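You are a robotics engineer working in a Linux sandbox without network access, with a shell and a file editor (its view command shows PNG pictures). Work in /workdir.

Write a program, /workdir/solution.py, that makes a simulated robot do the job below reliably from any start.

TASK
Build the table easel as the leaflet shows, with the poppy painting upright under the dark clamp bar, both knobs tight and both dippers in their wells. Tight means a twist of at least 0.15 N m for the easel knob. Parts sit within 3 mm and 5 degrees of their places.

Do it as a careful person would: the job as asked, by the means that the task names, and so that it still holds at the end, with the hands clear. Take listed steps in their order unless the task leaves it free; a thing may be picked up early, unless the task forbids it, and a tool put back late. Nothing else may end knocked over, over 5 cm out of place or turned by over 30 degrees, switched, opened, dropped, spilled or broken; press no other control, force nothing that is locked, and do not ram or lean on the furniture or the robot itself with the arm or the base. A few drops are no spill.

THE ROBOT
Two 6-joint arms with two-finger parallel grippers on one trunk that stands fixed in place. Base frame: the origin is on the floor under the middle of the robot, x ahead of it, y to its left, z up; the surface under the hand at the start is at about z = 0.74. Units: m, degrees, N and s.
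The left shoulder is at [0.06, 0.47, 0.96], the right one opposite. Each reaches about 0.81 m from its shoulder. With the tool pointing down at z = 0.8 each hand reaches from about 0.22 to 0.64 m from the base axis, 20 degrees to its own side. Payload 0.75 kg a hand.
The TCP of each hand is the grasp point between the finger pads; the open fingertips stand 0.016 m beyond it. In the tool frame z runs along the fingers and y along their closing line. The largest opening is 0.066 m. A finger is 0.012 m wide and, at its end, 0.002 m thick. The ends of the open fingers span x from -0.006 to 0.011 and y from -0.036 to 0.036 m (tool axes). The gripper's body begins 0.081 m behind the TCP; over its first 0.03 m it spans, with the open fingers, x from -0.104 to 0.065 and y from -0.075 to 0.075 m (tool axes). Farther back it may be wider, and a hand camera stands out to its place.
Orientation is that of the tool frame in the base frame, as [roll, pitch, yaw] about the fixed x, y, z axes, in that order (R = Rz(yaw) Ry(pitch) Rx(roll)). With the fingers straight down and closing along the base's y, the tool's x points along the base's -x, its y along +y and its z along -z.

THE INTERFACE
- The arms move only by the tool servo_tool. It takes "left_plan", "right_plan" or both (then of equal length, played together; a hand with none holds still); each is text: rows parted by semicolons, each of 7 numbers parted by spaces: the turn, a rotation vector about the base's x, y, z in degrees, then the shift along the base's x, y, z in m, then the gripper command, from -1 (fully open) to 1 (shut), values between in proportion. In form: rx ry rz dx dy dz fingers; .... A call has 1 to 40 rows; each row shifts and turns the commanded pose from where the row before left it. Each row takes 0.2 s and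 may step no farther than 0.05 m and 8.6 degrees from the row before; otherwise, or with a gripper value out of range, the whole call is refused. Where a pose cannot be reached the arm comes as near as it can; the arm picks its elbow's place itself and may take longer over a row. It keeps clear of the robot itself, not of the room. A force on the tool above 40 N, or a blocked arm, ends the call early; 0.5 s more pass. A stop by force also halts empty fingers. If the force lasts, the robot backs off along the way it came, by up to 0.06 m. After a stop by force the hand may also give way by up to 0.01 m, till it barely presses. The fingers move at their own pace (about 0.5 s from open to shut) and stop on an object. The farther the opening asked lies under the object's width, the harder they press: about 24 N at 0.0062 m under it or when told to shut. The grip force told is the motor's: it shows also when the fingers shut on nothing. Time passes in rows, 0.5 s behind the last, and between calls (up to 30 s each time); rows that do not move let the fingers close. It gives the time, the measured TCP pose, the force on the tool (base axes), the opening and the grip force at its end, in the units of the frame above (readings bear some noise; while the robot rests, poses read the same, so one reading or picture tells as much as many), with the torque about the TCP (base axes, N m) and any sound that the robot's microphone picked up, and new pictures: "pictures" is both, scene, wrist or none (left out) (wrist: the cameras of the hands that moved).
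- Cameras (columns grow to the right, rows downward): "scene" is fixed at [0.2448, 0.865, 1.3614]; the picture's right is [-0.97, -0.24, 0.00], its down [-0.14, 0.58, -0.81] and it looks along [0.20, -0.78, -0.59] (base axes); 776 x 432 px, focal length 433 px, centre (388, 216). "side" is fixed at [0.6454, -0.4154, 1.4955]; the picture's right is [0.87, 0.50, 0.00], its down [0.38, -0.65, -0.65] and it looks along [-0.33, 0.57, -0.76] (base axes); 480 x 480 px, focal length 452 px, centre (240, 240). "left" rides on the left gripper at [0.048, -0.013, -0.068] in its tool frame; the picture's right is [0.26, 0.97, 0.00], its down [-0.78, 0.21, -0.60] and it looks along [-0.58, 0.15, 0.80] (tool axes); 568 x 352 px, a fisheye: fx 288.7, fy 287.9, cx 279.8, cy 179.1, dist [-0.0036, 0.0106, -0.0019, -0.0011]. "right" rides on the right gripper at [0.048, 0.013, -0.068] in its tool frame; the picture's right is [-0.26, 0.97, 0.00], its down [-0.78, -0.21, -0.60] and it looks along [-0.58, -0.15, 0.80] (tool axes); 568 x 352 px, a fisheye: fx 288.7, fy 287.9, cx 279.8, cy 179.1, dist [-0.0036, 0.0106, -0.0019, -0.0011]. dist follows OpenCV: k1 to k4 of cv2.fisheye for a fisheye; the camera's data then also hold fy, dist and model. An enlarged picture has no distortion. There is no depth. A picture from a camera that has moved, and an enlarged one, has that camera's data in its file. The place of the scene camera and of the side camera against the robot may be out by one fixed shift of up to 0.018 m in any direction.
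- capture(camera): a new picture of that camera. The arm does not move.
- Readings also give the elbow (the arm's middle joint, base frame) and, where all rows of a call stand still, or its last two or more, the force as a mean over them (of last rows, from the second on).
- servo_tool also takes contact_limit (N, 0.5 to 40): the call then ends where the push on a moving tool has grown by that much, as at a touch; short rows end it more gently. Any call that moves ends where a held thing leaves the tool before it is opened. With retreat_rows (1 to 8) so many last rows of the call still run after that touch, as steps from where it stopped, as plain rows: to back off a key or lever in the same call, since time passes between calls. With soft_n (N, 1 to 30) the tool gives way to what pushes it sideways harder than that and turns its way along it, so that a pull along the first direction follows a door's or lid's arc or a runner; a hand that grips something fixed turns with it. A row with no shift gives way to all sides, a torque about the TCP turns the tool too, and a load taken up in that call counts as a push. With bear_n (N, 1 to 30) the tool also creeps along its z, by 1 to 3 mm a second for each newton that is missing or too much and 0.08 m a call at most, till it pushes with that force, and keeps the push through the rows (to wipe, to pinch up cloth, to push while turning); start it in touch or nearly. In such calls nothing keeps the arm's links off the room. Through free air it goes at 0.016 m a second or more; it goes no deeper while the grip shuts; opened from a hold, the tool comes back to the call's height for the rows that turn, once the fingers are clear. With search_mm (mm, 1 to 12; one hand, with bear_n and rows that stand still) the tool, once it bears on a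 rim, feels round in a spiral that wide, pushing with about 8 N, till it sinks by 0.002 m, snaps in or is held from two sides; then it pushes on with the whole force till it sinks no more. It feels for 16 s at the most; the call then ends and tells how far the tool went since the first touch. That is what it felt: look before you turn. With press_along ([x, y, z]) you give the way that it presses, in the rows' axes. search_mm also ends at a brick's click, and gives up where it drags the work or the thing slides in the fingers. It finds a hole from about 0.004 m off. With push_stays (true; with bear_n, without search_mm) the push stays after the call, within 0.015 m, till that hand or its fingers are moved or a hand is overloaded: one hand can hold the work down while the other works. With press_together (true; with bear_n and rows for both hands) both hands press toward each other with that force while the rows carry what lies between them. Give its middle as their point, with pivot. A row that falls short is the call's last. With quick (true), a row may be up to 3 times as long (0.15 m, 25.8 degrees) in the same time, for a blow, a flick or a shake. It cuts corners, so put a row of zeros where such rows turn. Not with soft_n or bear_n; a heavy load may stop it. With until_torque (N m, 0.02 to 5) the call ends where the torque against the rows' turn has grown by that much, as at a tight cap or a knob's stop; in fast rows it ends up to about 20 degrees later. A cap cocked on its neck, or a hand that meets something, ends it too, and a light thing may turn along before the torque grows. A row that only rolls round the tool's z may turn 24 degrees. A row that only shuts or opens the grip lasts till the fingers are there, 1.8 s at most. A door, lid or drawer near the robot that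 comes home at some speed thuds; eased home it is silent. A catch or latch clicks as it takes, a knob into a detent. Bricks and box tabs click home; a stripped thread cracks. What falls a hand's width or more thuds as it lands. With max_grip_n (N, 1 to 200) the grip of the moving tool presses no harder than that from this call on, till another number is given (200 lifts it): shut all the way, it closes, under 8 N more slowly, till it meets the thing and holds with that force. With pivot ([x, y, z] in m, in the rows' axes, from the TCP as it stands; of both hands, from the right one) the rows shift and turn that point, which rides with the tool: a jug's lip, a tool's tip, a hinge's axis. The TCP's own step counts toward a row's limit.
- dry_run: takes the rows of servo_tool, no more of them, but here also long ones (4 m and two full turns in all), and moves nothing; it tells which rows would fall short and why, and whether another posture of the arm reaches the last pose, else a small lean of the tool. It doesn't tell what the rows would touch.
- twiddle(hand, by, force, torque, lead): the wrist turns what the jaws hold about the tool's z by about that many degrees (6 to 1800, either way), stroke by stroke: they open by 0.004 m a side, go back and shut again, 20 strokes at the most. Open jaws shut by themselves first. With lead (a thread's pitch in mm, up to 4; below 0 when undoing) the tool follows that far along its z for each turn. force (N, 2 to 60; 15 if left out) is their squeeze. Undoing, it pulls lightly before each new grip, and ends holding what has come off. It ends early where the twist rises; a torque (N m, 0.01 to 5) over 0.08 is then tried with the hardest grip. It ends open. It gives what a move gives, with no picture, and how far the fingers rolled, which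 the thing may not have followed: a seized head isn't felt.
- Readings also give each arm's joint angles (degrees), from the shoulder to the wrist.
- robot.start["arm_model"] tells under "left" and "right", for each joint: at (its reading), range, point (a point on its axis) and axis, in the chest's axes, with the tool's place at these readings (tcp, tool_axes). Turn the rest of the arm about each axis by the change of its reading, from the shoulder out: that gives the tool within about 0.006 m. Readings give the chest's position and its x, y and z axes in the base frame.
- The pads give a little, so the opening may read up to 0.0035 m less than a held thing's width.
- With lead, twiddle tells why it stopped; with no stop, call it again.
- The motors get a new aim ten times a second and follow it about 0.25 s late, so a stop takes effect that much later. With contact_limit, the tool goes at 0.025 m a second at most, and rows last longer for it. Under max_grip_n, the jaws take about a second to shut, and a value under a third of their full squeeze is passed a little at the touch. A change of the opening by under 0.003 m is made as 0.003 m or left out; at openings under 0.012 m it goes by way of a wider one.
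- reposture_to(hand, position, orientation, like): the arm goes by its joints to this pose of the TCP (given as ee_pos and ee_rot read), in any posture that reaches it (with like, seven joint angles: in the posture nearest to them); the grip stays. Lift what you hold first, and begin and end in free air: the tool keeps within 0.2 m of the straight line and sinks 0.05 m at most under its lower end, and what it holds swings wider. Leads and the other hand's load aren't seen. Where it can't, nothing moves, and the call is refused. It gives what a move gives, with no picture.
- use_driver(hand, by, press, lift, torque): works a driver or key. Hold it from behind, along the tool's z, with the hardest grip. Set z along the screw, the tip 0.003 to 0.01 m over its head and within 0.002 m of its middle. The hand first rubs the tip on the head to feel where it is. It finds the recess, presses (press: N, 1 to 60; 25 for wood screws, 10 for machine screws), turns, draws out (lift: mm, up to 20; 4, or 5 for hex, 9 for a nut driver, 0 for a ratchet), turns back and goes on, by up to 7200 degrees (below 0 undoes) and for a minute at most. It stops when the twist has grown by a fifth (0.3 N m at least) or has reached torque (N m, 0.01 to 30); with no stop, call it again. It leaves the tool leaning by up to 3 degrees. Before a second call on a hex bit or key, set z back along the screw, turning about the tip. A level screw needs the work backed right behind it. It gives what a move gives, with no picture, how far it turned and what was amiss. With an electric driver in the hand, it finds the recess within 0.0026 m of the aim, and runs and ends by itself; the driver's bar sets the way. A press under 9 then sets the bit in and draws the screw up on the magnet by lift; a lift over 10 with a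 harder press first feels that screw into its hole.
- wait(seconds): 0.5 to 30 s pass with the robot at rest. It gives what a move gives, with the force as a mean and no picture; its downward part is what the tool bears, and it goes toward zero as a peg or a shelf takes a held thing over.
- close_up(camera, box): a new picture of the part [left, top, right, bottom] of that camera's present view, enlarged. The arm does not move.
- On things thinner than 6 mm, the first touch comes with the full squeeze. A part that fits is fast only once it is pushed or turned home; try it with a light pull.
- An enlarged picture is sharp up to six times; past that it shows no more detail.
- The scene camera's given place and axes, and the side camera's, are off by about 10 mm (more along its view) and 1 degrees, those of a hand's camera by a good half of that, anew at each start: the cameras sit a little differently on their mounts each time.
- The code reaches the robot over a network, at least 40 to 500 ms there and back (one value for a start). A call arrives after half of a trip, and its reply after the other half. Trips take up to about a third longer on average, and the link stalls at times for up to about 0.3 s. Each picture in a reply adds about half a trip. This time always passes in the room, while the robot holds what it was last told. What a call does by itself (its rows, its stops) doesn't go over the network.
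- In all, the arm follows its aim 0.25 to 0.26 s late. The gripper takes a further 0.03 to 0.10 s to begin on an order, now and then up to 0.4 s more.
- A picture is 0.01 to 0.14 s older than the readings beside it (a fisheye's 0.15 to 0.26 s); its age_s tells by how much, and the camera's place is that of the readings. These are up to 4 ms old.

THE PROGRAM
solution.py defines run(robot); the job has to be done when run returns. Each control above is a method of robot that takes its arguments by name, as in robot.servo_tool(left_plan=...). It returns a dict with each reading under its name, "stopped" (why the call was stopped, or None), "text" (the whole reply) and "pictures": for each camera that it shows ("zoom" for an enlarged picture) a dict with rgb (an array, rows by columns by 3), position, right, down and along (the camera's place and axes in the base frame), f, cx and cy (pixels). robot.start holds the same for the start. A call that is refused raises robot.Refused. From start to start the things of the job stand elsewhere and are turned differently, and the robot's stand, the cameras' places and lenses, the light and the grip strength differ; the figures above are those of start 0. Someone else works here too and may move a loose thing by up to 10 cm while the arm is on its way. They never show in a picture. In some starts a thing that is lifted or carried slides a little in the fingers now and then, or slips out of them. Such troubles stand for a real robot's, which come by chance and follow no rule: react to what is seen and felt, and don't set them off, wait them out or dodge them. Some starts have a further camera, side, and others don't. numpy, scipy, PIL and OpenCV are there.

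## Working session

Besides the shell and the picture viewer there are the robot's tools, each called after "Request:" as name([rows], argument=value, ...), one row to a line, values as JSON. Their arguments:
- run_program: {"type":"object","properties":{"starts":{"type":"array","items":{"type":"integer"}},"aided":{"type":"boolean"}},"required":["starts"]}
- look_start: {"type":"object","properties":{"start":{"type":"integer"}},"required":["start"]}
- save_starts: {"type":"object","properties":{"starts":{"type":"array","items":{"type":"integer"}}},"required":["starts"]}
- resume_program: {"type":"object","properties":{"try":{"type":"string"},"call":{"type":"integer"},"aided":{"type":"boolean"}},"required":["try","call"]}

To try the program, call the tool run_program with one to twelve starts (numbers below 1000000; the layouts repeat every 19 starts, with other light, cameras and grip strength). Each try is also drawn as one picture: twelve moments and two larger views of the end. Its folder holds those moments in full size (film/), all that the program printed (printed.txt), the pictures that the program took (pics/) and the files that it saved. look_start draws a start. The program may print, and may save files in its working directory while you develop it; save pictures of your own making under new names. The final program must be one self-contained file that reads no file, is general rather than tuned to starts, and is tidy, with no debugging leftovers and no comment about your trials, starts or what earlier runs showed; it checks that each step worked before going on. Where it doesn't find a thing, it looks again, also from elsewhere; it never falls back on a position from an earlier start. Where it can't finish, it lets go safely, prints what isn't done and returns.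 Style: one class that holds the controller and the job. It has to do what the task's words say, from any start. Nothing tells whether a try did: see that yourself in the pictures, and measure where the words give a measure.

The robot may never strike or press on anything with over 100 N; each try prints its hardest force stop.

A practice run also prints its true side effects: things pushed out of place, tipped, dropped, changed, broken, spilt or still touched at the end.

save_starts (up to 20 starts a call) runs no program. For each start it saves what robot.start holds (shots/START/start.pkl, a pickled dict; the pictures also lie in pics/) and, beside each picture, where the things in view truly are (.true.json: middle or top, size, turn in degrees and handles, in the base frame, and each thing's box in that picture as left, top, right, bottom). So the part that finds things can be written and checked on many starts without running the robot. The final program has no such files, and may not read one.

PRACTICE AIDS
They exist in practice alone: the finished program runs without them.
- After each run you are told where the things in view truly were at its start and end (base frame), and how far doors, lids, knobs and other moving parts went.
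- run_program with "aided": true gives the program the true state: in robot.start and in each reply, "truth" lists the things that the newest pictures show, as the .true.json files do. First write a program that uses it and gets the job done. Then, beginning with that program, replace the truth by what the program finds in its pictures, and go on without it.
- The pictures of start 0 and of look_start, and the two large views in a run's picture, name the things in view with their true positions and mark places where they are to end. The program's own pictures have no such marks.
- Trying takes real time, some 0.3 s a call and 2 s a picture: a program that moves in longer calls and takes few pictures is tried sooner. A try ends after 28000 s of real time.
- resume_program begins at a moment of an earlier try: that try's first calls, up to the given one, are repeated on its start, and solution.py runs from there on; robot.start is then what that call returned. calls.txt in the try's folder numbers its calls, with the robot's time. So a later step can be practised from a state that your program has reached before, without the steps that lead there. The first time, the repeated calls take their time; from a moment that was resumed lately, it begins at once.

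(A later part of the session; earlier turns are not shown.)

```bash
cd /workdir; cat src/0*.py src/10_*.py src/20_*.py 2>/dev/null
```

```text
"""Builds the table easel: posts, ledge, painting, clamp bar, head rail, knobs and dippers.

Lengths are in millimetres and angles in degrees; a pose is a 4 x 4 matrix. A Kalman filter holds
the poses of the parts and the errors of the arms and cameras. It is fed by laying the edges of the
parts' models on those in the pictures. Grips and paths are planned against the same models.
"""
from itertools import islice, product
from types import SimpleNamespace as Record

import cv2
import numpy as np
from scipy.ndimage import gaussian_filter1d
from scipy.spatial.transform import Rotation

DEG = np.pi / 180
X, Y, Z = np.eye(3)


# ---------------------------------------------------------------- poses

def unit(v):
    return v / (np.linalg.norm(v, axis=-1, keepdims=True) + 1e-12)


def pose(rotation, place):
    T = np.zeros(np.broadcast_shapes(np.shape(rotation)[:-2], np.shape(place)[:-1]) + (4, 4))
    T[..., :3, :3], T[..., :3, 3], T[..., 3, 3] = rotation, place, 1
    return T


def shift(x=0., y=0., z=0.):
    return pose(np.eye(3), np.stack(np.broadcast_arrays(x, y, z), -1))


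def turn(axis, degrees):
    angle = np.asarray(degrees)[..., None, None] * DEG
    K = np.cross(np.eye(3), axis)
    return pose(np.eye(3) + np.sin(angle) * K + (1 - np.cos(angle)) * (K @ K), np.zeros(3))


def turned(rotation_vectors):
    return pose(Rotation.from_rotvec(rotation_vectors, degrees=True).as_matrix(), np.zeros(3))


def inverse(T):
    back = np.swapaxes(T[..., :3, :3], -1, -2)
    return pose(back, -(back @ T[..., :3, 3:])[..., 0])


def apply(T, points):
    return np.asarray(points) @ np.swapaxes(T[..., :3, :3], -1, -2) + (T[..., None, :3, 3] if T.ndim > 2 else T[:3, 3])


def twist(change):
    """The pose for a rotation vector (degrees) and a shift."""
    return pose(cv2.Rodrigues(np.asarray(change[:3], float) * DEG)[0], change[3:])


def untwist(T):
    return np.r_[Rotation.from_matrix(T[:3, :3]).as_rotvec(degrees=True), T[:3, 3]]


def step_between(A, B):
    """The turn and the shift, in base axes, that lead from pose A to pose B."""
    return untwist(pose(B[:3, :3] @ A[:3, :3].T, B[:3, 3] - A[:3, 3]))


def blend(A, B, share):
    step = step_between(A, B) * share
    return pose(twist(step)[:3, :3] @ A[:3, :3], A[:3, 3] + step[3:])


def adjoint(T):
    """Takes a small twist from the frame T into the frame that T is given in."""
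    R = T[:3, :3]
    return np.block([[R, np.zeros((3, 3))], [np.cross(np.eye(3), T[:3, 3]) @ R * DEG, R]])


def spread(turning=0., shifting=0., pivot=(0, 0, 0)):
    """The covariance of a pose that may be off by so much about and along its axes."""
    A = adjoint(shift(*pivot))
    return A @ np.diag(np.r_[np.broadcast_to(turning, 3), np.broadcast_to(shifting, 3)] ** 2.) @ A.T


def heading(direction):
    return np.arctan2(direction[..., 1], direction[..., 0]) / DEG


def wrap(degrees):
    return (degrees + 180) % 360 - 180


def grid(*axes):
    return [a.ravel() for a in np.meshgrid(*axes, indexing='ij')]


# ---------------------------------------------------------------- arms

HANDS = ('left', 'right')
OTHER = {'left': 'right', 'right': 'left'}
SENSE = {'left': np.array([-1, 1, 1, -1, 1, -1]), 'right': np.ones(6)}
SHOULDER = {'left': shift(60, 470, 960), 'right': shift(60, -470, 960)}
ELBOW_OFFSET, UPPER_ARM, FOREARM, HAND_LENGTH = 60., 300., 300., 199.7
JOINT_LOW = np.array([-90, -70, 20, -171, 12, -171])
JOINT_HIGH = np.array([90, 66, 150, 171, 122, 171])
PARKED = np.array([5., -25, 95, 0, 90, 0])
FULL_OPENING = 66.


def links(hand, q):
    """The poses, from the shoulder, of the upper arm, the forearm, the wrist and the tool."""
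    q = np.moveaxis(q * SENSE[hand], -1, 0)
    upper = turn(Z, q[0]) @ turn(Y, q[1])
    fore = upper @ shift(ELBOW_OFFSET, 0, UPPER_ARM) @ turn(Y, q[2])
    wrist = fore @ shift(z=FOREARM) @ turn(Z, q[3]) @ turn(Y, q[4])
    return upper, fore, wrist, wrist @ turn(Z, q[5]) @ shift(z=HAND_LENGTH)


def joint_twists(hand, q):
    """Columns: the twist, in the shoulder's frame, for one degree of each joint."""
    upper, fore, wrist, _ = links(hand, q)
    axes = np.array([Z, upper[:3, 1], fore[:3, 1], fore[:3, 2], wrist[:3, 1], wrist[:3, 2]]) * SENSE[hand][:, None]
    points = np.array([link[:3, 3] for link in (upper, upper, fore, wrist, wrist, wrist)])
    return np.c_[axes, np.cross(points, axes) * DEG].T


def solve_arm(hand, T):
    """The joint angles for tool poses given from the shoulder, and how far the arm stays from being stretched."""
    wrist = T[..., :3, 3] - HAND_LENGTH * T[..., :3, 2]
    upper, distance = np.hypot(ELBOW_OFFSET, UPPER_ARM), np.linalg.norm(wrist, axis=-1)
    bend = np.arccos(np.clip((distance ** 2 - upper ** 2 - FOREARM ** 2) / (2 * upper * FOREARM), -1, 1))
    pitch = np.arccos(wrist[..., 2] / distance) - np.arctan2(FOREARM * np.sin(bend), upper + FOREARM * np.cos(bend))
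    crook = np.arctan2(ELBOW_OFFSET, UPPER_ARM)
    W = turn(Y, -(pitch + bend) / DEG) @ turn(Z, -heading(wrist)) @ T
    q = np.stack([heading(wrist) * DEG, pitch - crook, bend + crook, np.arctan2(W[..., 1, 2], W[..., 0, 2]),
                  np.arccos(np.clip(W[..., 2, 2], -1, 1)), np.arctan2(W[..., 2, 1], -W[..., 2, 0])], -1)
    return q / DEG * SENSE[hand], upper + FOREARM - distance


def joint_room(q):
    """Degrees left before a joint meets its limit, the wrist straightens or the gripper meets the forearm."""
    folded = JOINT_HIGH[4] + 30 * np.minimum(np.cos(q[..., 5] * DEG), 0) - q[..., 4]
    return np.minimum(np.minimum(q - JOINT_LOW, JOINT_HIGH - q).min(-1), folded)


def dead_band(hand, q):
    """How far the aim of each joint must lie from it before friction lets it move back, and forth."""
    reach = np.hypot(*links(hand, q)[2][:2, 3])
    return -np.array([.15, .7 + .0026 * reach, .7, .12, .35, .1]), np.array([.15, 0, .1, .12, .1, .1])


def read_pose(reply, hand):
    rotation = Rotation.from_euler('xyz', reply[hand + '_ee_rot'], degrees=True).as_matrix()
    return pose(rotation, np.multiply(reply[hand + '_ee_pos'], 1000))


def read_joints(reply, hand):
    """The joint angles of a reply, refined by its tool pose."""
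    q = np.delete(np.array(reply[hand + '_joint angles'], float), 2)
    tool = links(hand, q)[3]
    weight = np.array([1, 1, 1, .5, .5, .5])
    J = adjoint(inverse(tool)) @ joint_twists(hand, q) * weight[:, None]
    miss = untwist(inverse(SHOULDER[hand] @ tool) @ read_pose(reply, hand)) * weight
    return q + np.linalg.solve(J.T @ J + np.eye(6), J.T @ miss)


# ---------------------------------------------------------------- models of the things

ANY, WOOD, BOARD, BLACK = range(4)
TABLE_HEIGHT = 740.
BOARD_TOP, HOLDER_Y = 9., 135.
POST_X, POST_LENGTH, STUD_TIP, SOCKET_DEPTH = 75., 240., 263., 36.
MAST = shift(0, 12.4, 63.1) @ turn(X, -10)    # between the sockets' mouths, z along the posts
WELLS = shift([-35, 35], -74.2, 10)
LEDGE_THICKNESS, PAINTING_HEIGHT, HEAD_THICKNESS = 14., 150., 14.
UNDERSIDE = [(0, k) for k in range(4)]
TOPSIDE = [(1, k) for k in range(4)]


def rectangle(x0, x1, y0, y1, z):
    return np.array([[x0, y0, z], [x1, y0, z], [x1, y1, z], [x0, y1, z]], float)


def square(half, z, x=0):
    return rectangle(x - half, x + half, -half, half, z)


def piece(solids=(), edges=(), tubes=()):
    """Solids have eight corners; an edge has two ends, the normals of its two faces, a bevel and a material."""
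    return Record(solids=list(solids), edges=list(edges), tubes=list(tubes))


def joined(pieces):
    return piece(*(sum((getattr(p, key) for p in pieces), []) for key in ('solids', 'edges', 'tubes')))


def placed(part, T):
    R = T[:3, :3]
    return piece([apply(T, s) for s in part.solids],
                 [(apply(T, a), apply(T, b), R @ m, R @ n, *rest) for a, b, m, n, *rest in part.edges])


def prism(rings, material=WOOD, bevel=0., skip=()):
    """A body through level rectangles. Skip names edges to leave out: (ring, side), or a corner."""
    rings = np.array(rings)
    after = np.roll(rings, -1, 1)
    sides = unit(np.cross(after[:-1] - rings[:-1], rings[1:] - rings[:-1]))
    faces = np.concatenate([[[-Z] * 4], sides, [[Z] * 4]])
    edges = [(rings[i, k], after[i, k], faces[i, k], faces[i + 1, k], bevel, material)
             for i, k in product(range(len(rings)), range(4)) if (i, k) not in skip]
    edges += [(rings[i, k], rings[i + 1, k], sides[i, k - 1], sides[i, k], bevel, material)
              for i, k in product(range(len(sides)), range(4)) if k not in skip]
    return piece(np.concatenate([rings[:-1], rings[1:]], 1), edges)


def block(x0, x1, y0, y1, z0, z1, material=WOOD, bevel=1., skip=()):
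    return prism([rectangle(x0, x1, y0, y1, z0), rectangle(x0, x1, y0, y1, z1)], material, bevel, skip)


def bulk(*extent):
    return piece(block(*extent).solids)


def mouth(ring):
    return piece(edges=[(a, b, Z, unit(np.cross(Z, b - a)), 0., WOOD) for a, b in zip(ring, np.roll(ring, -1, 0))])


def hoop(centre, radius, up, outward, material=WOOD, count=24):
    axes = turn(Z, np.arange(count) * 360 / count)[:, :3, :3]
    return piece(edges=[(centre + radius * R[:, 0] - .01 * R[:, 1], centre + radius * R[:, 0] + .01 * R[:, 1],
                         up * Z, outward * R[:, 0], 0., material) for R in axes])


def tube(radius, z0, z1, material):
    half = (radius - .2) / np.sqrt(2)
    core = np.r_[square(half, z0), square(half, z1)]
    return piece([core, apply(turn(Z, 45), core)], tubes=[(radius, z0, z1, material)])


def finger(side):
    def ring(x0, x1, y0, y1, z):
        return rectangle(x0, x1, *sorted([side * y0, side * y1]), z)
    return [prism([ring(-19.1, 18.5, 5, 23.9, -34), ring(-1.45, 8.5, 0, 1.6, 16)], BLACK, skip=UNDERSIDE),
            piece([np.r_[ring(-31, 32, 5, 26, -48), ring(-22, 21, 4, 23, -34.5)],
                   np.r_[ring(-31, 32, 5, 26, -74), ring(-31, 32, 5, 26, -48)]])]


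def palm(side):
    return [bulk(-35, 35, -77, 77, -103, -74), bulk(-35, 20, -22, 22, -142, -103), bulk(-116, -35, -23, 23, -142, -98),
            bulk(20, 70, 13 * side - 14, 13 * side + 14, -103, -69), bulk(-30, 30, -30, 30, -225, -142)]


def easel_base():
    parts = [block(-91, 91, -105, -44.2, 2, 22, bevel=0),
             block(-59, 59, 71.7, 97.8, 2, 17.5, skip=[(0, 1), (0, 3), (1, 1), (1, 3), 0, 1, 2, 3])]
    for side, well in zip((-1, 1), WELLS):
        socket = joined([block(-15.6, 15.6, -15.6, 15.6, -50, 0), mouth(square(8.15, 0))])
        parts += [block(POST_X * side - 16, POST_X * side + 16, -44.2, 104.6, 2, 22, skip=[(0, 0), (1, 0), 0, 1]),
                  hoop(np.r_[well[:2, 3], 22], 21.55, 1, -1), placed(socket, MAST @ shift(POST_X * side))]
    return parts


def model(pieces):
    """Joins the pieces and spreads sample points over their edges."""
    whole, samples = joined(pieces), []
    for a, b, m, n, bevel, material in whole.edges:
        length = np.linalg.norm(b - a)
        count = int(np.clip(np.sqrt(length), 1, 24))
        samples += [np.r_[a + (b - a) * (k + .75) / (count + .5), (b - a) / length, m, n, bevel, material]
                    for k in range(count)]
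    half = np.ptp(whole.solids, axis=(0, 1)) / 2
    corners = np.array(samples)[:, :3] if samples else np.concatenate(whole.solids)
    return Record(samples=np.reshape(samples, (-1, 14)), tubes=whole.tubes, solids=np.array(whole.solids),
                  middle=(corners.min(0) + corners.max(0)) / 2, radii=np.hypot(np.roll(half, 1), np.roll(half, 2)))


SLAB = block(-120, 120, -160, 160, 2, BOARD_TOP, BOARD)
MODELS = {kind: model(pieces) for kind, pieces in {
    'base': easel_base(),
    'post': [prism([square(6, 0), square(8, 4), square(8, 235), square(5.5, POST_LENGTH)]), tube(3, 241, 257, ANY)],
    'ledge': [block(-110, 110, -30, 16.2, 0, LEDGE_THICKNESS, skip=[(1, 0)]),
              block(-110, 110, -30, -16.2, LEDGE_THICKNESS, 21.8, skip=UNDERSIDE),
              mouth(square(8.7, LEDGE_THICKNESS, -POST_X)), mouth(square(8.7, LEDGE_THICKNESS, POST_X))],
    'painting': [block(-100, 100, -2, 2, 0, PAINTING_HEIGHT, ANY, 0)],
    'clamp bar': [block(-95, 95, -24, 16.2, 0, 19.8), block(-25, 25, -24, -16, -7, 0, skip=TOPSIDE),
                  mouth(square(8.7, 19.8, -POST_X)), mouth(square(8.7, 19.8, POST_X))],
    'head rail': [block(-92, 92, -12, 12, 0, HEAD_THICKNESS)]
    + [hoop(np.array([x, 0, HEAD_THICKNESS]), 3.75, 1, -1, count=12) for x in (-POST_X, POST_X)],
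    'knob': [tube(13.8, 1.7, 17.2, BLACK), hoop(1.7 * Z, 13.8, -1, 1, BLACK), hoop(17.2 * Z, 13.8, 1, 1, BLACK)],
    'dipper': [tube(20, 0, 38, ANY), hoop(0 * Z, 20, -1, 1, ANY), hoop(39.5 * Z, 21, 1, 1, ANY)],
    'left board': [SLAB] + [block(-110, 49, y - 5.2, y + 5.2, BOARD_TOP, 25.2, skip=UNDERSIDE) for y in (-60, 60)],
    'right board': [SLAB, block(-50, 50, 122.6, 147.4, BOARD_TOP, 39, skip=UNDERSIDE)]
    + [block(x - 5.2, x + 5.2, -65.2, 59.6, BOARD_TOP, 25.2, skip=UNDERSIDE) for x in (-40, 40)],
    'finger+': finger(1), 'finger-': finger(-1), 'left palm': palm(-1), 'right palm': palm(1),
    'upper arm': [bulk(-30, 30, -35, 35, -30, UPPER_ARM + 25), bulk(-30, 90, -35, 35, UPPER_ARM - 30, UPPER_ARM + 30)],
    'forearm': [bulk(-25, 25, -35, 35, -25, FOREARM + 20)],
}.items()}


# ---------------------------------------------------------------- solids

FACES = np.array([[0, 3, 2, 1], [4, 5, 6, 7], [0, 1, 5, 4], [1, 2, 6, 5], [2, 3, 7, 6], [3, 0, 4, 7]])
EDGES = np.array([[0, 1], [1, 2], [0, 4], [2, 6]])


def carried(T, solids):
    """The solids at one pose or at many."""
    return apply(T, solids.reshape(-1, 3)).reshape(T.shape[:-2] + solids.shape)


def face_normals(solids):
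    corners = solids[:, FACES]
    return unit(np.cross(corners[:, :, 2] - corners[:, :, 0], corners[:, :, 3] - corners[:, :, 1]))


def hidden(points, eye, solids):
    """Which points a solid hides from the eye. One that the eye lies in or on hides nothing."""
    normals = face_normals(solids)
    levels = (normals * solids[:, FACES[:, 0]]).sum(-1)
    near = (points @ normals.reshape(-1, 3).T).reshape(len(points), -1, 6) - levels
    far = normals @ eye - levels
    share = near / np.where(np.abs(near - far) < 1e-9, 1e-9, near - far)
    enter = np.where(near > 0, np.where(far > 0, 2, share), 0).max(-1)
    leave = np.where((near <= 0) & (far > 0), share, 1).min(-1)
    return ((enter < leave) & (far.max(-1) > 12)).any(-1)


def clearance(moving, fixed, enough=30.):
    """For each set of moving solids, their least gap to the fixed ones; below zero where they overlap."""
    low, high = moving.min(2)[:, :, None], moving.max(2)[:, :, None]
    apart = np.maximum(fixed.min(1) - high, low - fixed.max(1)).max(-1)
    gaps, pairs = np.full(len(moving), enough), np.argwhere(apart < enough)
    for start in range(0, len(pairs), 2000):
        case, i, j = pairs[start:start + 2000].T
        A, B = moving[case, i], fixed[j]
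        a, b = (S[:, EDGES[:, 1]] - S[:, EDGES[:, 0]] for S in (A, B))
        axes = np.concatenate([face_normals(A), face_normals(B), unit(np.cross(a[:, :, None], b[:, None])).reshape(-1, 16, 3)], 1)
        a, b = A @ axes.transpose(0, 2, 1), B @ axes.transpose(0, 2, 1)
        gap = np.maximum(a.min(1) - b.max(1), b.min(1) - a.max(1))
        np.minimum.at(gaps, case, np.where(np.abs(axes).sum(-1) > .9, gap, -np.inf).max(1))
    return gaps
```

```bash
cd /workdir; cat src/30_*.py src/35_*.py src/40_*.py
```

```text
# ---------------------------------------------------------------- pictures

def camera_pose(picture):
    return pose(np.c_[picture['right'], picture['down'], picture['along']], np.multiply(picture['position'], 1000))


def pixels(picture, points):
    """Where points given in the camera's frame show in the picture."""
    if picture.get('model') == 'fisheye':
        radius = np.hypot(points[..., :1], points[..., 1:2]) + 1e-9
        angle = np.arctan2(radius, points[..., 2:])
        bent = angle * np.polyval([*picture['dist'][::-1], 1], angle ** 2)
        return points[..., :2] * bent / radius * [picture['f'], picture['fy']] + [picture['cx'], picture['cy']]
    return points[..., :2] / np.maximum(points[..., 2:], 1e-3) * picture['f'] + [picture['cx'], picture['cy']]


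def in_frame(picture, points, border=4):
    uv = pixels(picture, points)
    return (points[..., 2] > 10) & np.all((uv > border) & (uv < np.subtract(picture['rgb'].shape[1::-1], border)), -1)


def colours(picture):
    """Log brightness, red over blue and red over green."""
    logs = np.log(picture['rgb'].astype(np.float32) + 20)
    return np.dstack([logs.mean(2), logs[..., 0] - logs[..., 2], logs[..., 0] - logs[..., 1]])


def table_tint(picture):
    """The colour cast of the pale surfaces, which is mostly that of the table."""
    tones = colours(picture)[::3, ::3].reshape(-1, 3)
    tones = tones[picture['rgb'][::3, ::3].max(2).ravel() < 250]
    pale = tones[tones[:, 0] > np.percentile(tones[:, 0], 90) - .25]
    return np.float32([0, *np.median(pale[:, 1:], 0)])


def ramp(value, zero, one):
    return np.clip((value - zero) / (one - zero), 0, 1)


def likeness(tones):
    """How much the tones look like each material."""
    light, warmth = tones[..., 0], tones[..., 1]
    return np.stack([np.ones_like(light), ramp(warmth, .06, .22), ramp(warmth, 0, -.08),
                     ramp(light, 5, 4.5) * ramp(warmth, .25, .12)])


def outline(body, picture, eye, blockers):
    """The model's edge points that the picture shows. The eye's pose and the blockers are in the model's frame."""
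    points, along, m, n, bevel, material = np.split(body.samples, [3, 6, 9, 12, 13], 1)
    ray = unit(eye[:3, 3] - points)
    least, most = np.sort([(m * ray).sum(1), (n * ray).sum(1)], 0)
    outward = unit(np.cross(along, ray))
    outward *= np.where((outward * (m + n)).sum(1, keepdims=True) < 0, -1, 1)
    rim = (least <= 0)[:, None]
    rows = np.c_[points + bevel * (np.where(rim, outward, unit(m + n)) - m - n), points + .4 * unit(m + n),
                 along, outward, rim, material]
    rows = rows[(most > .02) & (rim[:, 0] | (least > .12)) & (np.abs((along * ray).sum(1)) < .97)]
    for radius, z0, z1, material in body.tubes:
        distance = np.hypot(*eye[:2, 3])
        if distance > max(2 * radius, .2 * abs(eye[2, 3])):
            sides = turn(Z, heading(eye[:3, 3]) + np.array([1, -1]) * np.arccos(radius / distance) / DEG)[:, :3, 0]
            rows = np.r_[rows, [np.r_[radius * side + z * Z, (radius + .4) * side + z * Z, Z, side, 1, material]
                                for side, z in product(sides, np.linspace(z0 + 1, z1 - 1, 6))]]
    rows = rows[in_frame(picture, apply(inverse(eye), rows[:, :3]))]
    if len(rows):
        rows = rows[~hidden(rows[:, 3:6], eye[:3, 3], blockers)]
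    seen = apply(inverse(eye), rows[:, :3])
    uv = pixels(picture, seen)
    slope = np.stack([(pixels(picture, seen + .01 * axis) - uv) / .01 for axis in eye[:3, :3]], 2)
    tangent = unit(np.einsum('nij,nj->ni', slope, rows[:, 6:9]))
    normal = tangent[:, ::-1] * [1, -1]
    normal *= np.where(np.einsum('ni,nij,nj->n', normal, slope, rows[:, 9:12]) < 0, -1, 1)[:, None]
    gradient = np.einsum('ni,nij->nj', normal, slope)
    return Record(uv=uv, tangent=tangent, normal=normal, scale=np.linalg.norm(gradient, axis=1), rim=rows[:, 12] > 0,
                  material=rows[:, 13].astype(int), slopes=np.c_[np.cross(rows[:, :3], gradient) * DEG, gradient])


def edges_across(tones, line, reach):
    """The offsets (pixels) and strengths of the five best edges across each point of an outline."""
    steps = np.arange(-reach - 4, reach + 5)
    uv = (line.uv[:, None] + steps[:, None] * line.normal[:, None] - .5).astype(np.float32)
    tangent = line.tangent[:, None].astype(np.float32)
    strips = np.mean([cv2.remap(tones, uv + k * tangent, None, cv2.INTER_LINEAR, borderMode=cv2.BORDER_REPLICATE)
                      for k in (-2.5, -1.2, 0, 1.2, 2.5)], 0)
    change = np.sqrt(gaussian_filter1d(strips, .9, axis=1, order=1, mode='nearest') ** 2 @ [1, 2, 2])
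    like = likeness(strips)[line.material, np.arange(len(uv))]
    inside, outside = np.maximum(like[:, :-6], like[:, 1:-5]), np.maximum(like[:, 6:], like[:, 5:-1])
    fitting = np.where(line.rim[:, None], inside, np.minimum(inside, outside))
    before, peak, after = change[:, 2:-4], change[:, 3:-3], change[:, 4:-2]
    strength = np.where((peak > before) & (peak >= after), peak ** 2 / (peak ** 2 + .03 ** 2) * (.1 + .9 * fitting), 0)
    offset = steps[3:-3] + np.clip(.5 * (before - after) / np.minimum(before - 2 * peak + after, -1e-9), -1, 1)
    best = np.argsort(-strength * np.exp(-.5 * (steps[3:-3] / steps[-1]) ** 2), axis=1)[:, :5]
    return np.take_along_axis(offset, best, 1), np.take_along_axis(strength, best, 1)


def pull_onto_edges(slopes, scale, offset, strength, guess, tries, widths):
    """Moves each try (in standard deviations, from the guess) onto the edges and gives the best."""
    noise = ((.4 * scale) ** 2 + .6) * max(1, len(scale) / 40)
    for width in widths:
        miss = offset - ((tries - guess) @ slopes.T)[..., None]
        weight = strength * np.exp(-.5 * (miss / np.maximum(width * scale, .8)[:, None]) ** 2)
        total = weight.sum(2) + .15
        stiffness = (slopes.T * (weight.sum(2) / total / noise)[:, None]) @ slopes + np.eye(6)
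        pull = ((weight * miss).sum(2) / total / noise) @ slopes - tries
        tries = tries + np.linalg.solve(stiffness, pull[..., None])[..., 0]
    best = np.argmax(np.log(total).sum(1) - (tries ** 2).sum(1))
    return tries[best], np.linalg.inv(stiffness[best]), weight[best].max(1) > .2


# ---------------------------------------------------------------- recognising things

PALE, TEAL = [-.1, .32, .14], [-.48, -.2, -.12]
FIELD, CELL, COARSE = np.array([[200, -620], [800, 620]]), 3, 4
BOARDS = {'left board': 1, 'right board': -1}


def look(tone, vary=.25, rests=([0, 0, 0],), marks=(), marks_vary=(.4, .1, .06)):
    """Tone is that of the top faces, against the table. Rests are the turns in which the thing lies still.
    A mark is a point, its normal and its tone; marks tell apart poses that have the same outline."""
    return Record(tone=tone, vary=[vary, .13, .07], rests=turned(rests), marks_vary=marks_vary,
                  marks=np.reshape([np.concatenate(mark) for mark in marks], (-1, 9)))


GRASS, SKY, CANVAS, BRASS, PLASTIC, STEEL = np.array(
    [[-.7, .29, -.07], [-.33, -.22, -.13], [-.35, .15, .05], [-.9, .75, .22], [-1.1, -.08, -.02], [-.4, -.03, 0]])
LOOKS = {
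    'base': look(PALE),
    'left board': look(TEAL),
    'right board': look(TEAL),
    'painting': look([.1, .03, .01], rests=[[0, 0, 0], [0, 180, 0]], marks=[mark for x in (-80, -60, 60, 80) for mark in (
        ([x, -2, 12], -Y, GRASS), ([x, -2, 138], -Y, SKY), ([x, 2, 90], Y, CANVAS))]),
    'ledge': look(PALE),
    'clamp bar': look([-.73, .35, .22], rests=[[0, 0, 0], [-12.3, 0, 0]]),
    'post': look(PALE, rests=[[90, 0, 0]], marks=[([0, 1, z], Y, BRASS) for z in (246, 250, 254)], marks_vary=(.5, .35, .15)),
    'head rail': look(PALE),
    'dipper': look([-.8, -.1, -.05], .6),
    'knob': look(PLASTIC, .35, rests=[[0, 0, 0], [90, 0, 0]], marks=[
        mark for side in (X, Y, -X, -Y) for mark in ((6 * side + 18 * Z, Z, PLASTIC), (6 * side, -Z, STEEL))]),
}


def edge_distances(tones):
    """For each of eight directions, the distance (quarter pixels) to the nearest edge that faces that way."""
    smooth = cv2.GaussianBlur(tones * np.float32([1, 1.4, 1.4]), (0, 0), .8)
    slopes = np.array([cv2.Sobel(smooth, cv2.CV_32F, *order) for order in ((1, 0), (0, 1))]) / 8
    dx, dy = np.take_along_axis(slopes, np.argmax((slopes ** 2).sum(0), 2)[None, :, :, None], 3)[..., 0]
    edges = cv2.Canny(np.int16(1000 * dx), np.int16(1000 * dy), 22, 40, L2gradient=True) > 0
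    facing = np.arctan2(dy, dx) / DEG
    apart = [cv2.distanceTransform(np.uint8(~edges | (np.abs(wrap(2 * facing - 45 * k)) > 42)), cv2.DIST_L2, 3) for k in range(8)]
    return np.uint8(np.minimum(4 * np.array(apart), 255))


def covered(picture, eye, solids):
    """Which coarse pixels of the picture the solids cover."""
    rows, columns = np.mgrid[:picture['rgb'].shape[0]:COARSE, :picture['rgb'].shape[1]:COARSE] + COARSE / 2
    plane = np.c_[columns.ravel() - picture['cx'], rows.ravel() - picture['cy']] / picture['f']
    radius = np.linalg.norm(plane, axis=1, keepdims=True)
    angle = radius if picture.get('model') == 'fisheye' else np.arctan(radius)
    far = apply(eye, 4000 * np.c_[unit(plane) * np.sin(angle), np.cos(angle)])
    mask = np.zeros(len(far), bool)
    for solid in solids:
        offsets = solid - eye[:3, 3]
        axis = unit(offsets.mean(0))
        near = np.flatnonzero((far - eye[:3, 3]) @ axis > 4000 * (unit(offsets) @ axis).min() - 1)
        if len(near):
            mask[near] |= hidden(far[near], eye[:3, 3], solid[None])
    return cv2.dilate(np.uint8(mask.reshape(rows.shape)), np.ones((2, 2))) > 0


def agreement(view, kind, poses, tolerance, count):
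    """For each pose, over about count points: the summed fit and the summed weight of the colours, and with a
    tolerance also of the edges and the marks. A point that something else covers counts little, and as a poor fit."""
    samples, looks, picture = MODELS[kind].samples, LOOKS[kind], view.picture
    samples = samples[np.linspace(0, len(samples) - 1, min(count, len(samples))).astype(int)]
    points, along, m, n, _, material = np.split(samples, [3, 6, 9, 12, 13], 1)
    T = np.float32(inverse(view.eye) @ poses)
    eyes, size = inverse(T)[:, None, :3, 3], np.array(picture['rgb'].shape[1::-1])

    def total(uv, facing, fit):
        column, row = np.moveaxis(np.clip(uv, 0, size - 1).astype(int), -1, 0)
        weight = facing & (uv[..., 0] > 2) & (uv[..., 1] > 2) & (column < size[0] - 2) & (row < size[1] - 2)
        taken = view.taken[row // COARSE, column // COARSE]
        return [(weight * np.where(taken, .04, fit(row, column))).sum(1), (weight * np.where(taken, .2, 1)).sum(1)]

    def tone_fit(spots, normals, tones, vary):
        return total(pixels(picture, apply(T, spots)), (unit(eyes - spots) * normals).sum(-1) > .2,
                     lambda *at: np.exp(-.5 * (((view.tones[at] - tones - view.level * X) / vary) ** 2).sum(-1)))

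    upper = ((m - n) @ looks.rests[0, 2, :3] >= 0)[:, None]
    face, side = np.where(upper, m, n), np.where(upper, n, m)
    shade = np.clip(1 - poses[:, 2, :3] @ face.T, 0, 1)[..., None]
    tones = np.where((material == WOOD) & (kind in BOARDS), PALE, looks.tone) - .55 * shade * X
    sums = tone_fit(points - 3.5 * side, face, tones, looks.vary * (1 + .6 * shade))
    if tolerance:
        uv, rays = pixels(picture, apply(T, points)), eyes - points
        direction = np.round(heading(pixels(picture, apply(T, points + along)) - uv) / 22.5 + 4).astype(int) % 8
        slack = 4 * np.maximum(tolerance * picture['f'] / np.linalg.norm(rays, axis=-1), 1.3)
        sums += total(uv, np.maximum((rays * m).sum(-1), (rays * n).sum(-1)) > 0,
                      lambda *at: np.exp(-.5 * (view.distances[(direction, *at)] / slack) ** 2))
        sums += tone_fit(*np.split(looks.marks, 3, 1), looks.marks_vary)
    return np.array(sums)


def merged(sums):
    """One score, from 0 to 1, for the sums of agreement."""
    colour, *rest = sums[::2] / (sums[1::2] + np.array([2, 4, .5])[:len(sums) // 2, None])
    return np.sqrt(colour) * rest[0] * np.where(sums[5] > 0, .7 + .4 * rest[1], 1) if rest else colour
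# ---------------------------------------------------------------- how each part is held and where it goes

def pinches(width, cost, x=0., y=0., z=0., facing=(0, 180), tilt=0., depth=12.):
    """Tool poses in a part's frame, for all combinations of the values. The fingertips reach depth past the
    point and close along the y axis, turned by facing about z; the tool leans by tilt about the closing line."""
    x, y, z, facing, tilt, depth = grid(*map(np.atleast_1d, (x, y, z, facing, tilt, depth)))
    poses = shift(x, y, z) @ turn(Z, facing) @ turn(Y, tilt) @ turn(X, 180) @ shift(-3, 0, depth - 16)
    return Record(poses=poses, widths=np.full(len(x), float(width)), costs=cost(Record(x=x, y=y, z=z, tilt=abs(tilt))) + 0 * x)


def part(*grips, twins=(0,), entry=0., skews=(0,)):
    """Twins are the turns about z that leave a part the same. Entry is the height over its seat at which it starts
    to engage. Skews are the angles by which the fingers may be out of square with it when they take it."""
    return Record(**{key: np.concatenate([getattr(g, key) for g in grips]) for key in ('poses', 'widths', 'costs')},
                  twins=turn(Z, twins), entry=entry, skews=skews)


def skewed(degrees):
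    return shift(z=10) @ turn(X, degrees) @ shift(z=-10)


AROUND = np.arange(24) * 15
LEANS = np.arange(-60, 61, 10)
STUD_START = POST_LENGTH - SOCKET_DEPTH
STUD_END = STUD_TIP - SOCKET_DEPTH
CLAMP_LEVEL = LEDGE_THICKNESS + PAINTING_HEIGHT

PARTS = {
    'base': part(pinches(32, lambda g: g.tilt / 100, x=[-POST_X, POST_X], y=-24, z=14, facing=[90, 270], tilt=LEANS, depth=8),
                 pinches(60.8, lambda g: g.tilt / 100, y=-74.6, z=14, tilt=LEANS, depth=8)),
    'post': part(pinches(16, lambda g: abs(g.z - 125) / 100, z=[100, 125, 150, 175], facing=0,
                         tilt=[sign * t for sign in (1, -1) for t in range(40, 121, 10)], depth=10),
                 twins=(0, 90, 180, 270), entry=SOCKET_DEPTH),
    'ledge': part(pinches(46.2, lambda g: abs(g.x) / 200, x=[-102, -92, -50, -25, 0, 25, 50, 92, 102], y=-6.9, z=8, tilt=LEANS, depth=8),
                  entry=STUD_END),
    'painting': part(pinches(4, lambda g: abs(g.x) / 150, x=np.arange(-45, 46, 15), z=140, tilt=LEANS, depth=10),
                     *(pinches(4, lambda g: .4, x=96 * side, z=[80, 110, 140], facing=facing, depth=7,
                               tilt=np.arange(30, 111, 10) * side * (1 if facing == 0 else -1))
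                       for side, facing in product((1, -1), (0, 180))), entry=10, skews=(0, -10, 10, -18, 18, -26, 26)),
    'clamp bar': part(pinches(40.2, lambda g: abs(g.x) / 200 + (g.z - 11) / 20, x=np.arange(-84, 85, 21), y=-3.9, z=[11, 17], tilt=LEANS, depth=8),
                      entry=STUD_END - CLAMP_LEVEL, skews=(0, -10, 10, -20, 20)),
    'head rail': part(pinches(24, lambda g: abs(g.x) / 200, x=np.arange(-80, 81, 20), z=8, facing=0, tilt=LEANS, depth=6),
                      twins=(0, 180), entry=STUD_END - STUD_START),
    'knob': part(pinches(27.6, lambda g: g.tilt / 80, z=15, facing=0, tilt=LEANS, depth=11.5),
                 twins=AROUND, entry=STUD_END - STUD_START - HEAD_THICKNESS),
    'dipper': part(pinches(40, lambda g: g.tilt / 100, z=30, facing=0, tilt=LEANS, depth=9), twins=AROUND, entry=12),
}
SEATS = {
    'post': MAST @ shift([POST_X, -POST_X], 0, -SOCKET_DEPTH),
    'ledge': MAST[None],
    'painting': MAST @ shift(0, [-11.5], LEDGE_THICKNESS),
    'clamp bar': MAST @ shift(z=[CLAMP_LEVEL]),
    'head rail': MAST @ shift(z=[STUD_START]),
    'knob': MAST @ shift([POST_X, -POST_X], 0, STUD_START + HEAD_THICKNESS),
    'dipper': WELLS,
}
HOSTS = {kind: 'base' if kind in ('post', 'dipper') else 'mast' for kind in SEATS}


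# ---------------------------------------------------------------- the job

VIEW_NOISE = spread(.05, .1)
DRIFT = spread(.12, .4)
FITS = .6
MAST_PLAY = spread([.6, .4, .4], .2, MAST[:3, 3])
NUDGED, SHOVED = spread([0, 0, .8], [2, 2, 0]), spread([0, 0, 4], [10, 10, 0])
BACK_OFF, LIFT, HOVER, GAP = 50., 45., 18., 10.
HANDOVER_COST = 1.3
THREAD_RISE, THREAD_TURN, TIGHT = 6., 2160., .2


def require(condition, complaint):
    if not condition:
        raise RuntimeError(complaint)


class EaselBuilder:
    """Holds what is believed about the scene, the control of the arms and the steps of the job."""

    def __init__(self, robot):
        self.robot = robot
        self.random = np.random.default_rng(0)
        self.frames, self.covariance = {}, np.zeros((0, 0))
        self.lost, self.turned = set(), {}
        self.arms, self.lenses, self.tints = {}, dict(robot.start['pictures']), {}
        self.keep_out = np.concatenate([bulk(-300, 170, -900, 900, 0, 880).solids, bulk(170, 1100, -1200, 900, 0, TABLE_HEIGHT).solids])
        self.add('table', None, shift(z=TABLE_HEIGHT), spread([.1, .1, 0], [0, 0, 2]))
        for hand in HANDS:
            start = read_pose(robot.start, hand)
            read = read_joints(robot.start, hand)
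            self.arms[hand] = Record(offsets=np.zeros(6), read=read, aim=read + dead_band(hand, read)[0], load=None,
                                     width=0., opening=FULL_OPENING, asked=FULL_OPENING)
            self.add(hand + ' shoulder', None, SHOULDER[hand], spread(.4, 5))
            self.add(hand + ' flange', hand + ' shoulder', np.eye(4), spread(1.2, 2.5))
            self.add(hand + ' drift', hand + ' flange', np.eye(4), DRIFT)
            self.add(hand, hand + ' drift', np.eye(4), spread(.3, 1), hand + ' palm')
            self.add(hand + ' camera', hand, inverse(start) @ camera_pose(self.lenses[hand]), spread(.5, 4))
            for finger_name in ('finger+', 'finger-'):
                self.add(f'{hand} {finger_name}', hand, np.eye(4), spread(0, [0, .2, 0]), finger_name)
        self.fixed_cameras = [name for name in self.lenses if name not in HANDS]
        for name in self.fixed_cameras:
            self.add(name + ' camera', None, camera_pose(self.lenses[name]), spread(.8, [12, 12, 18]))
        self.note(robot.start)
```

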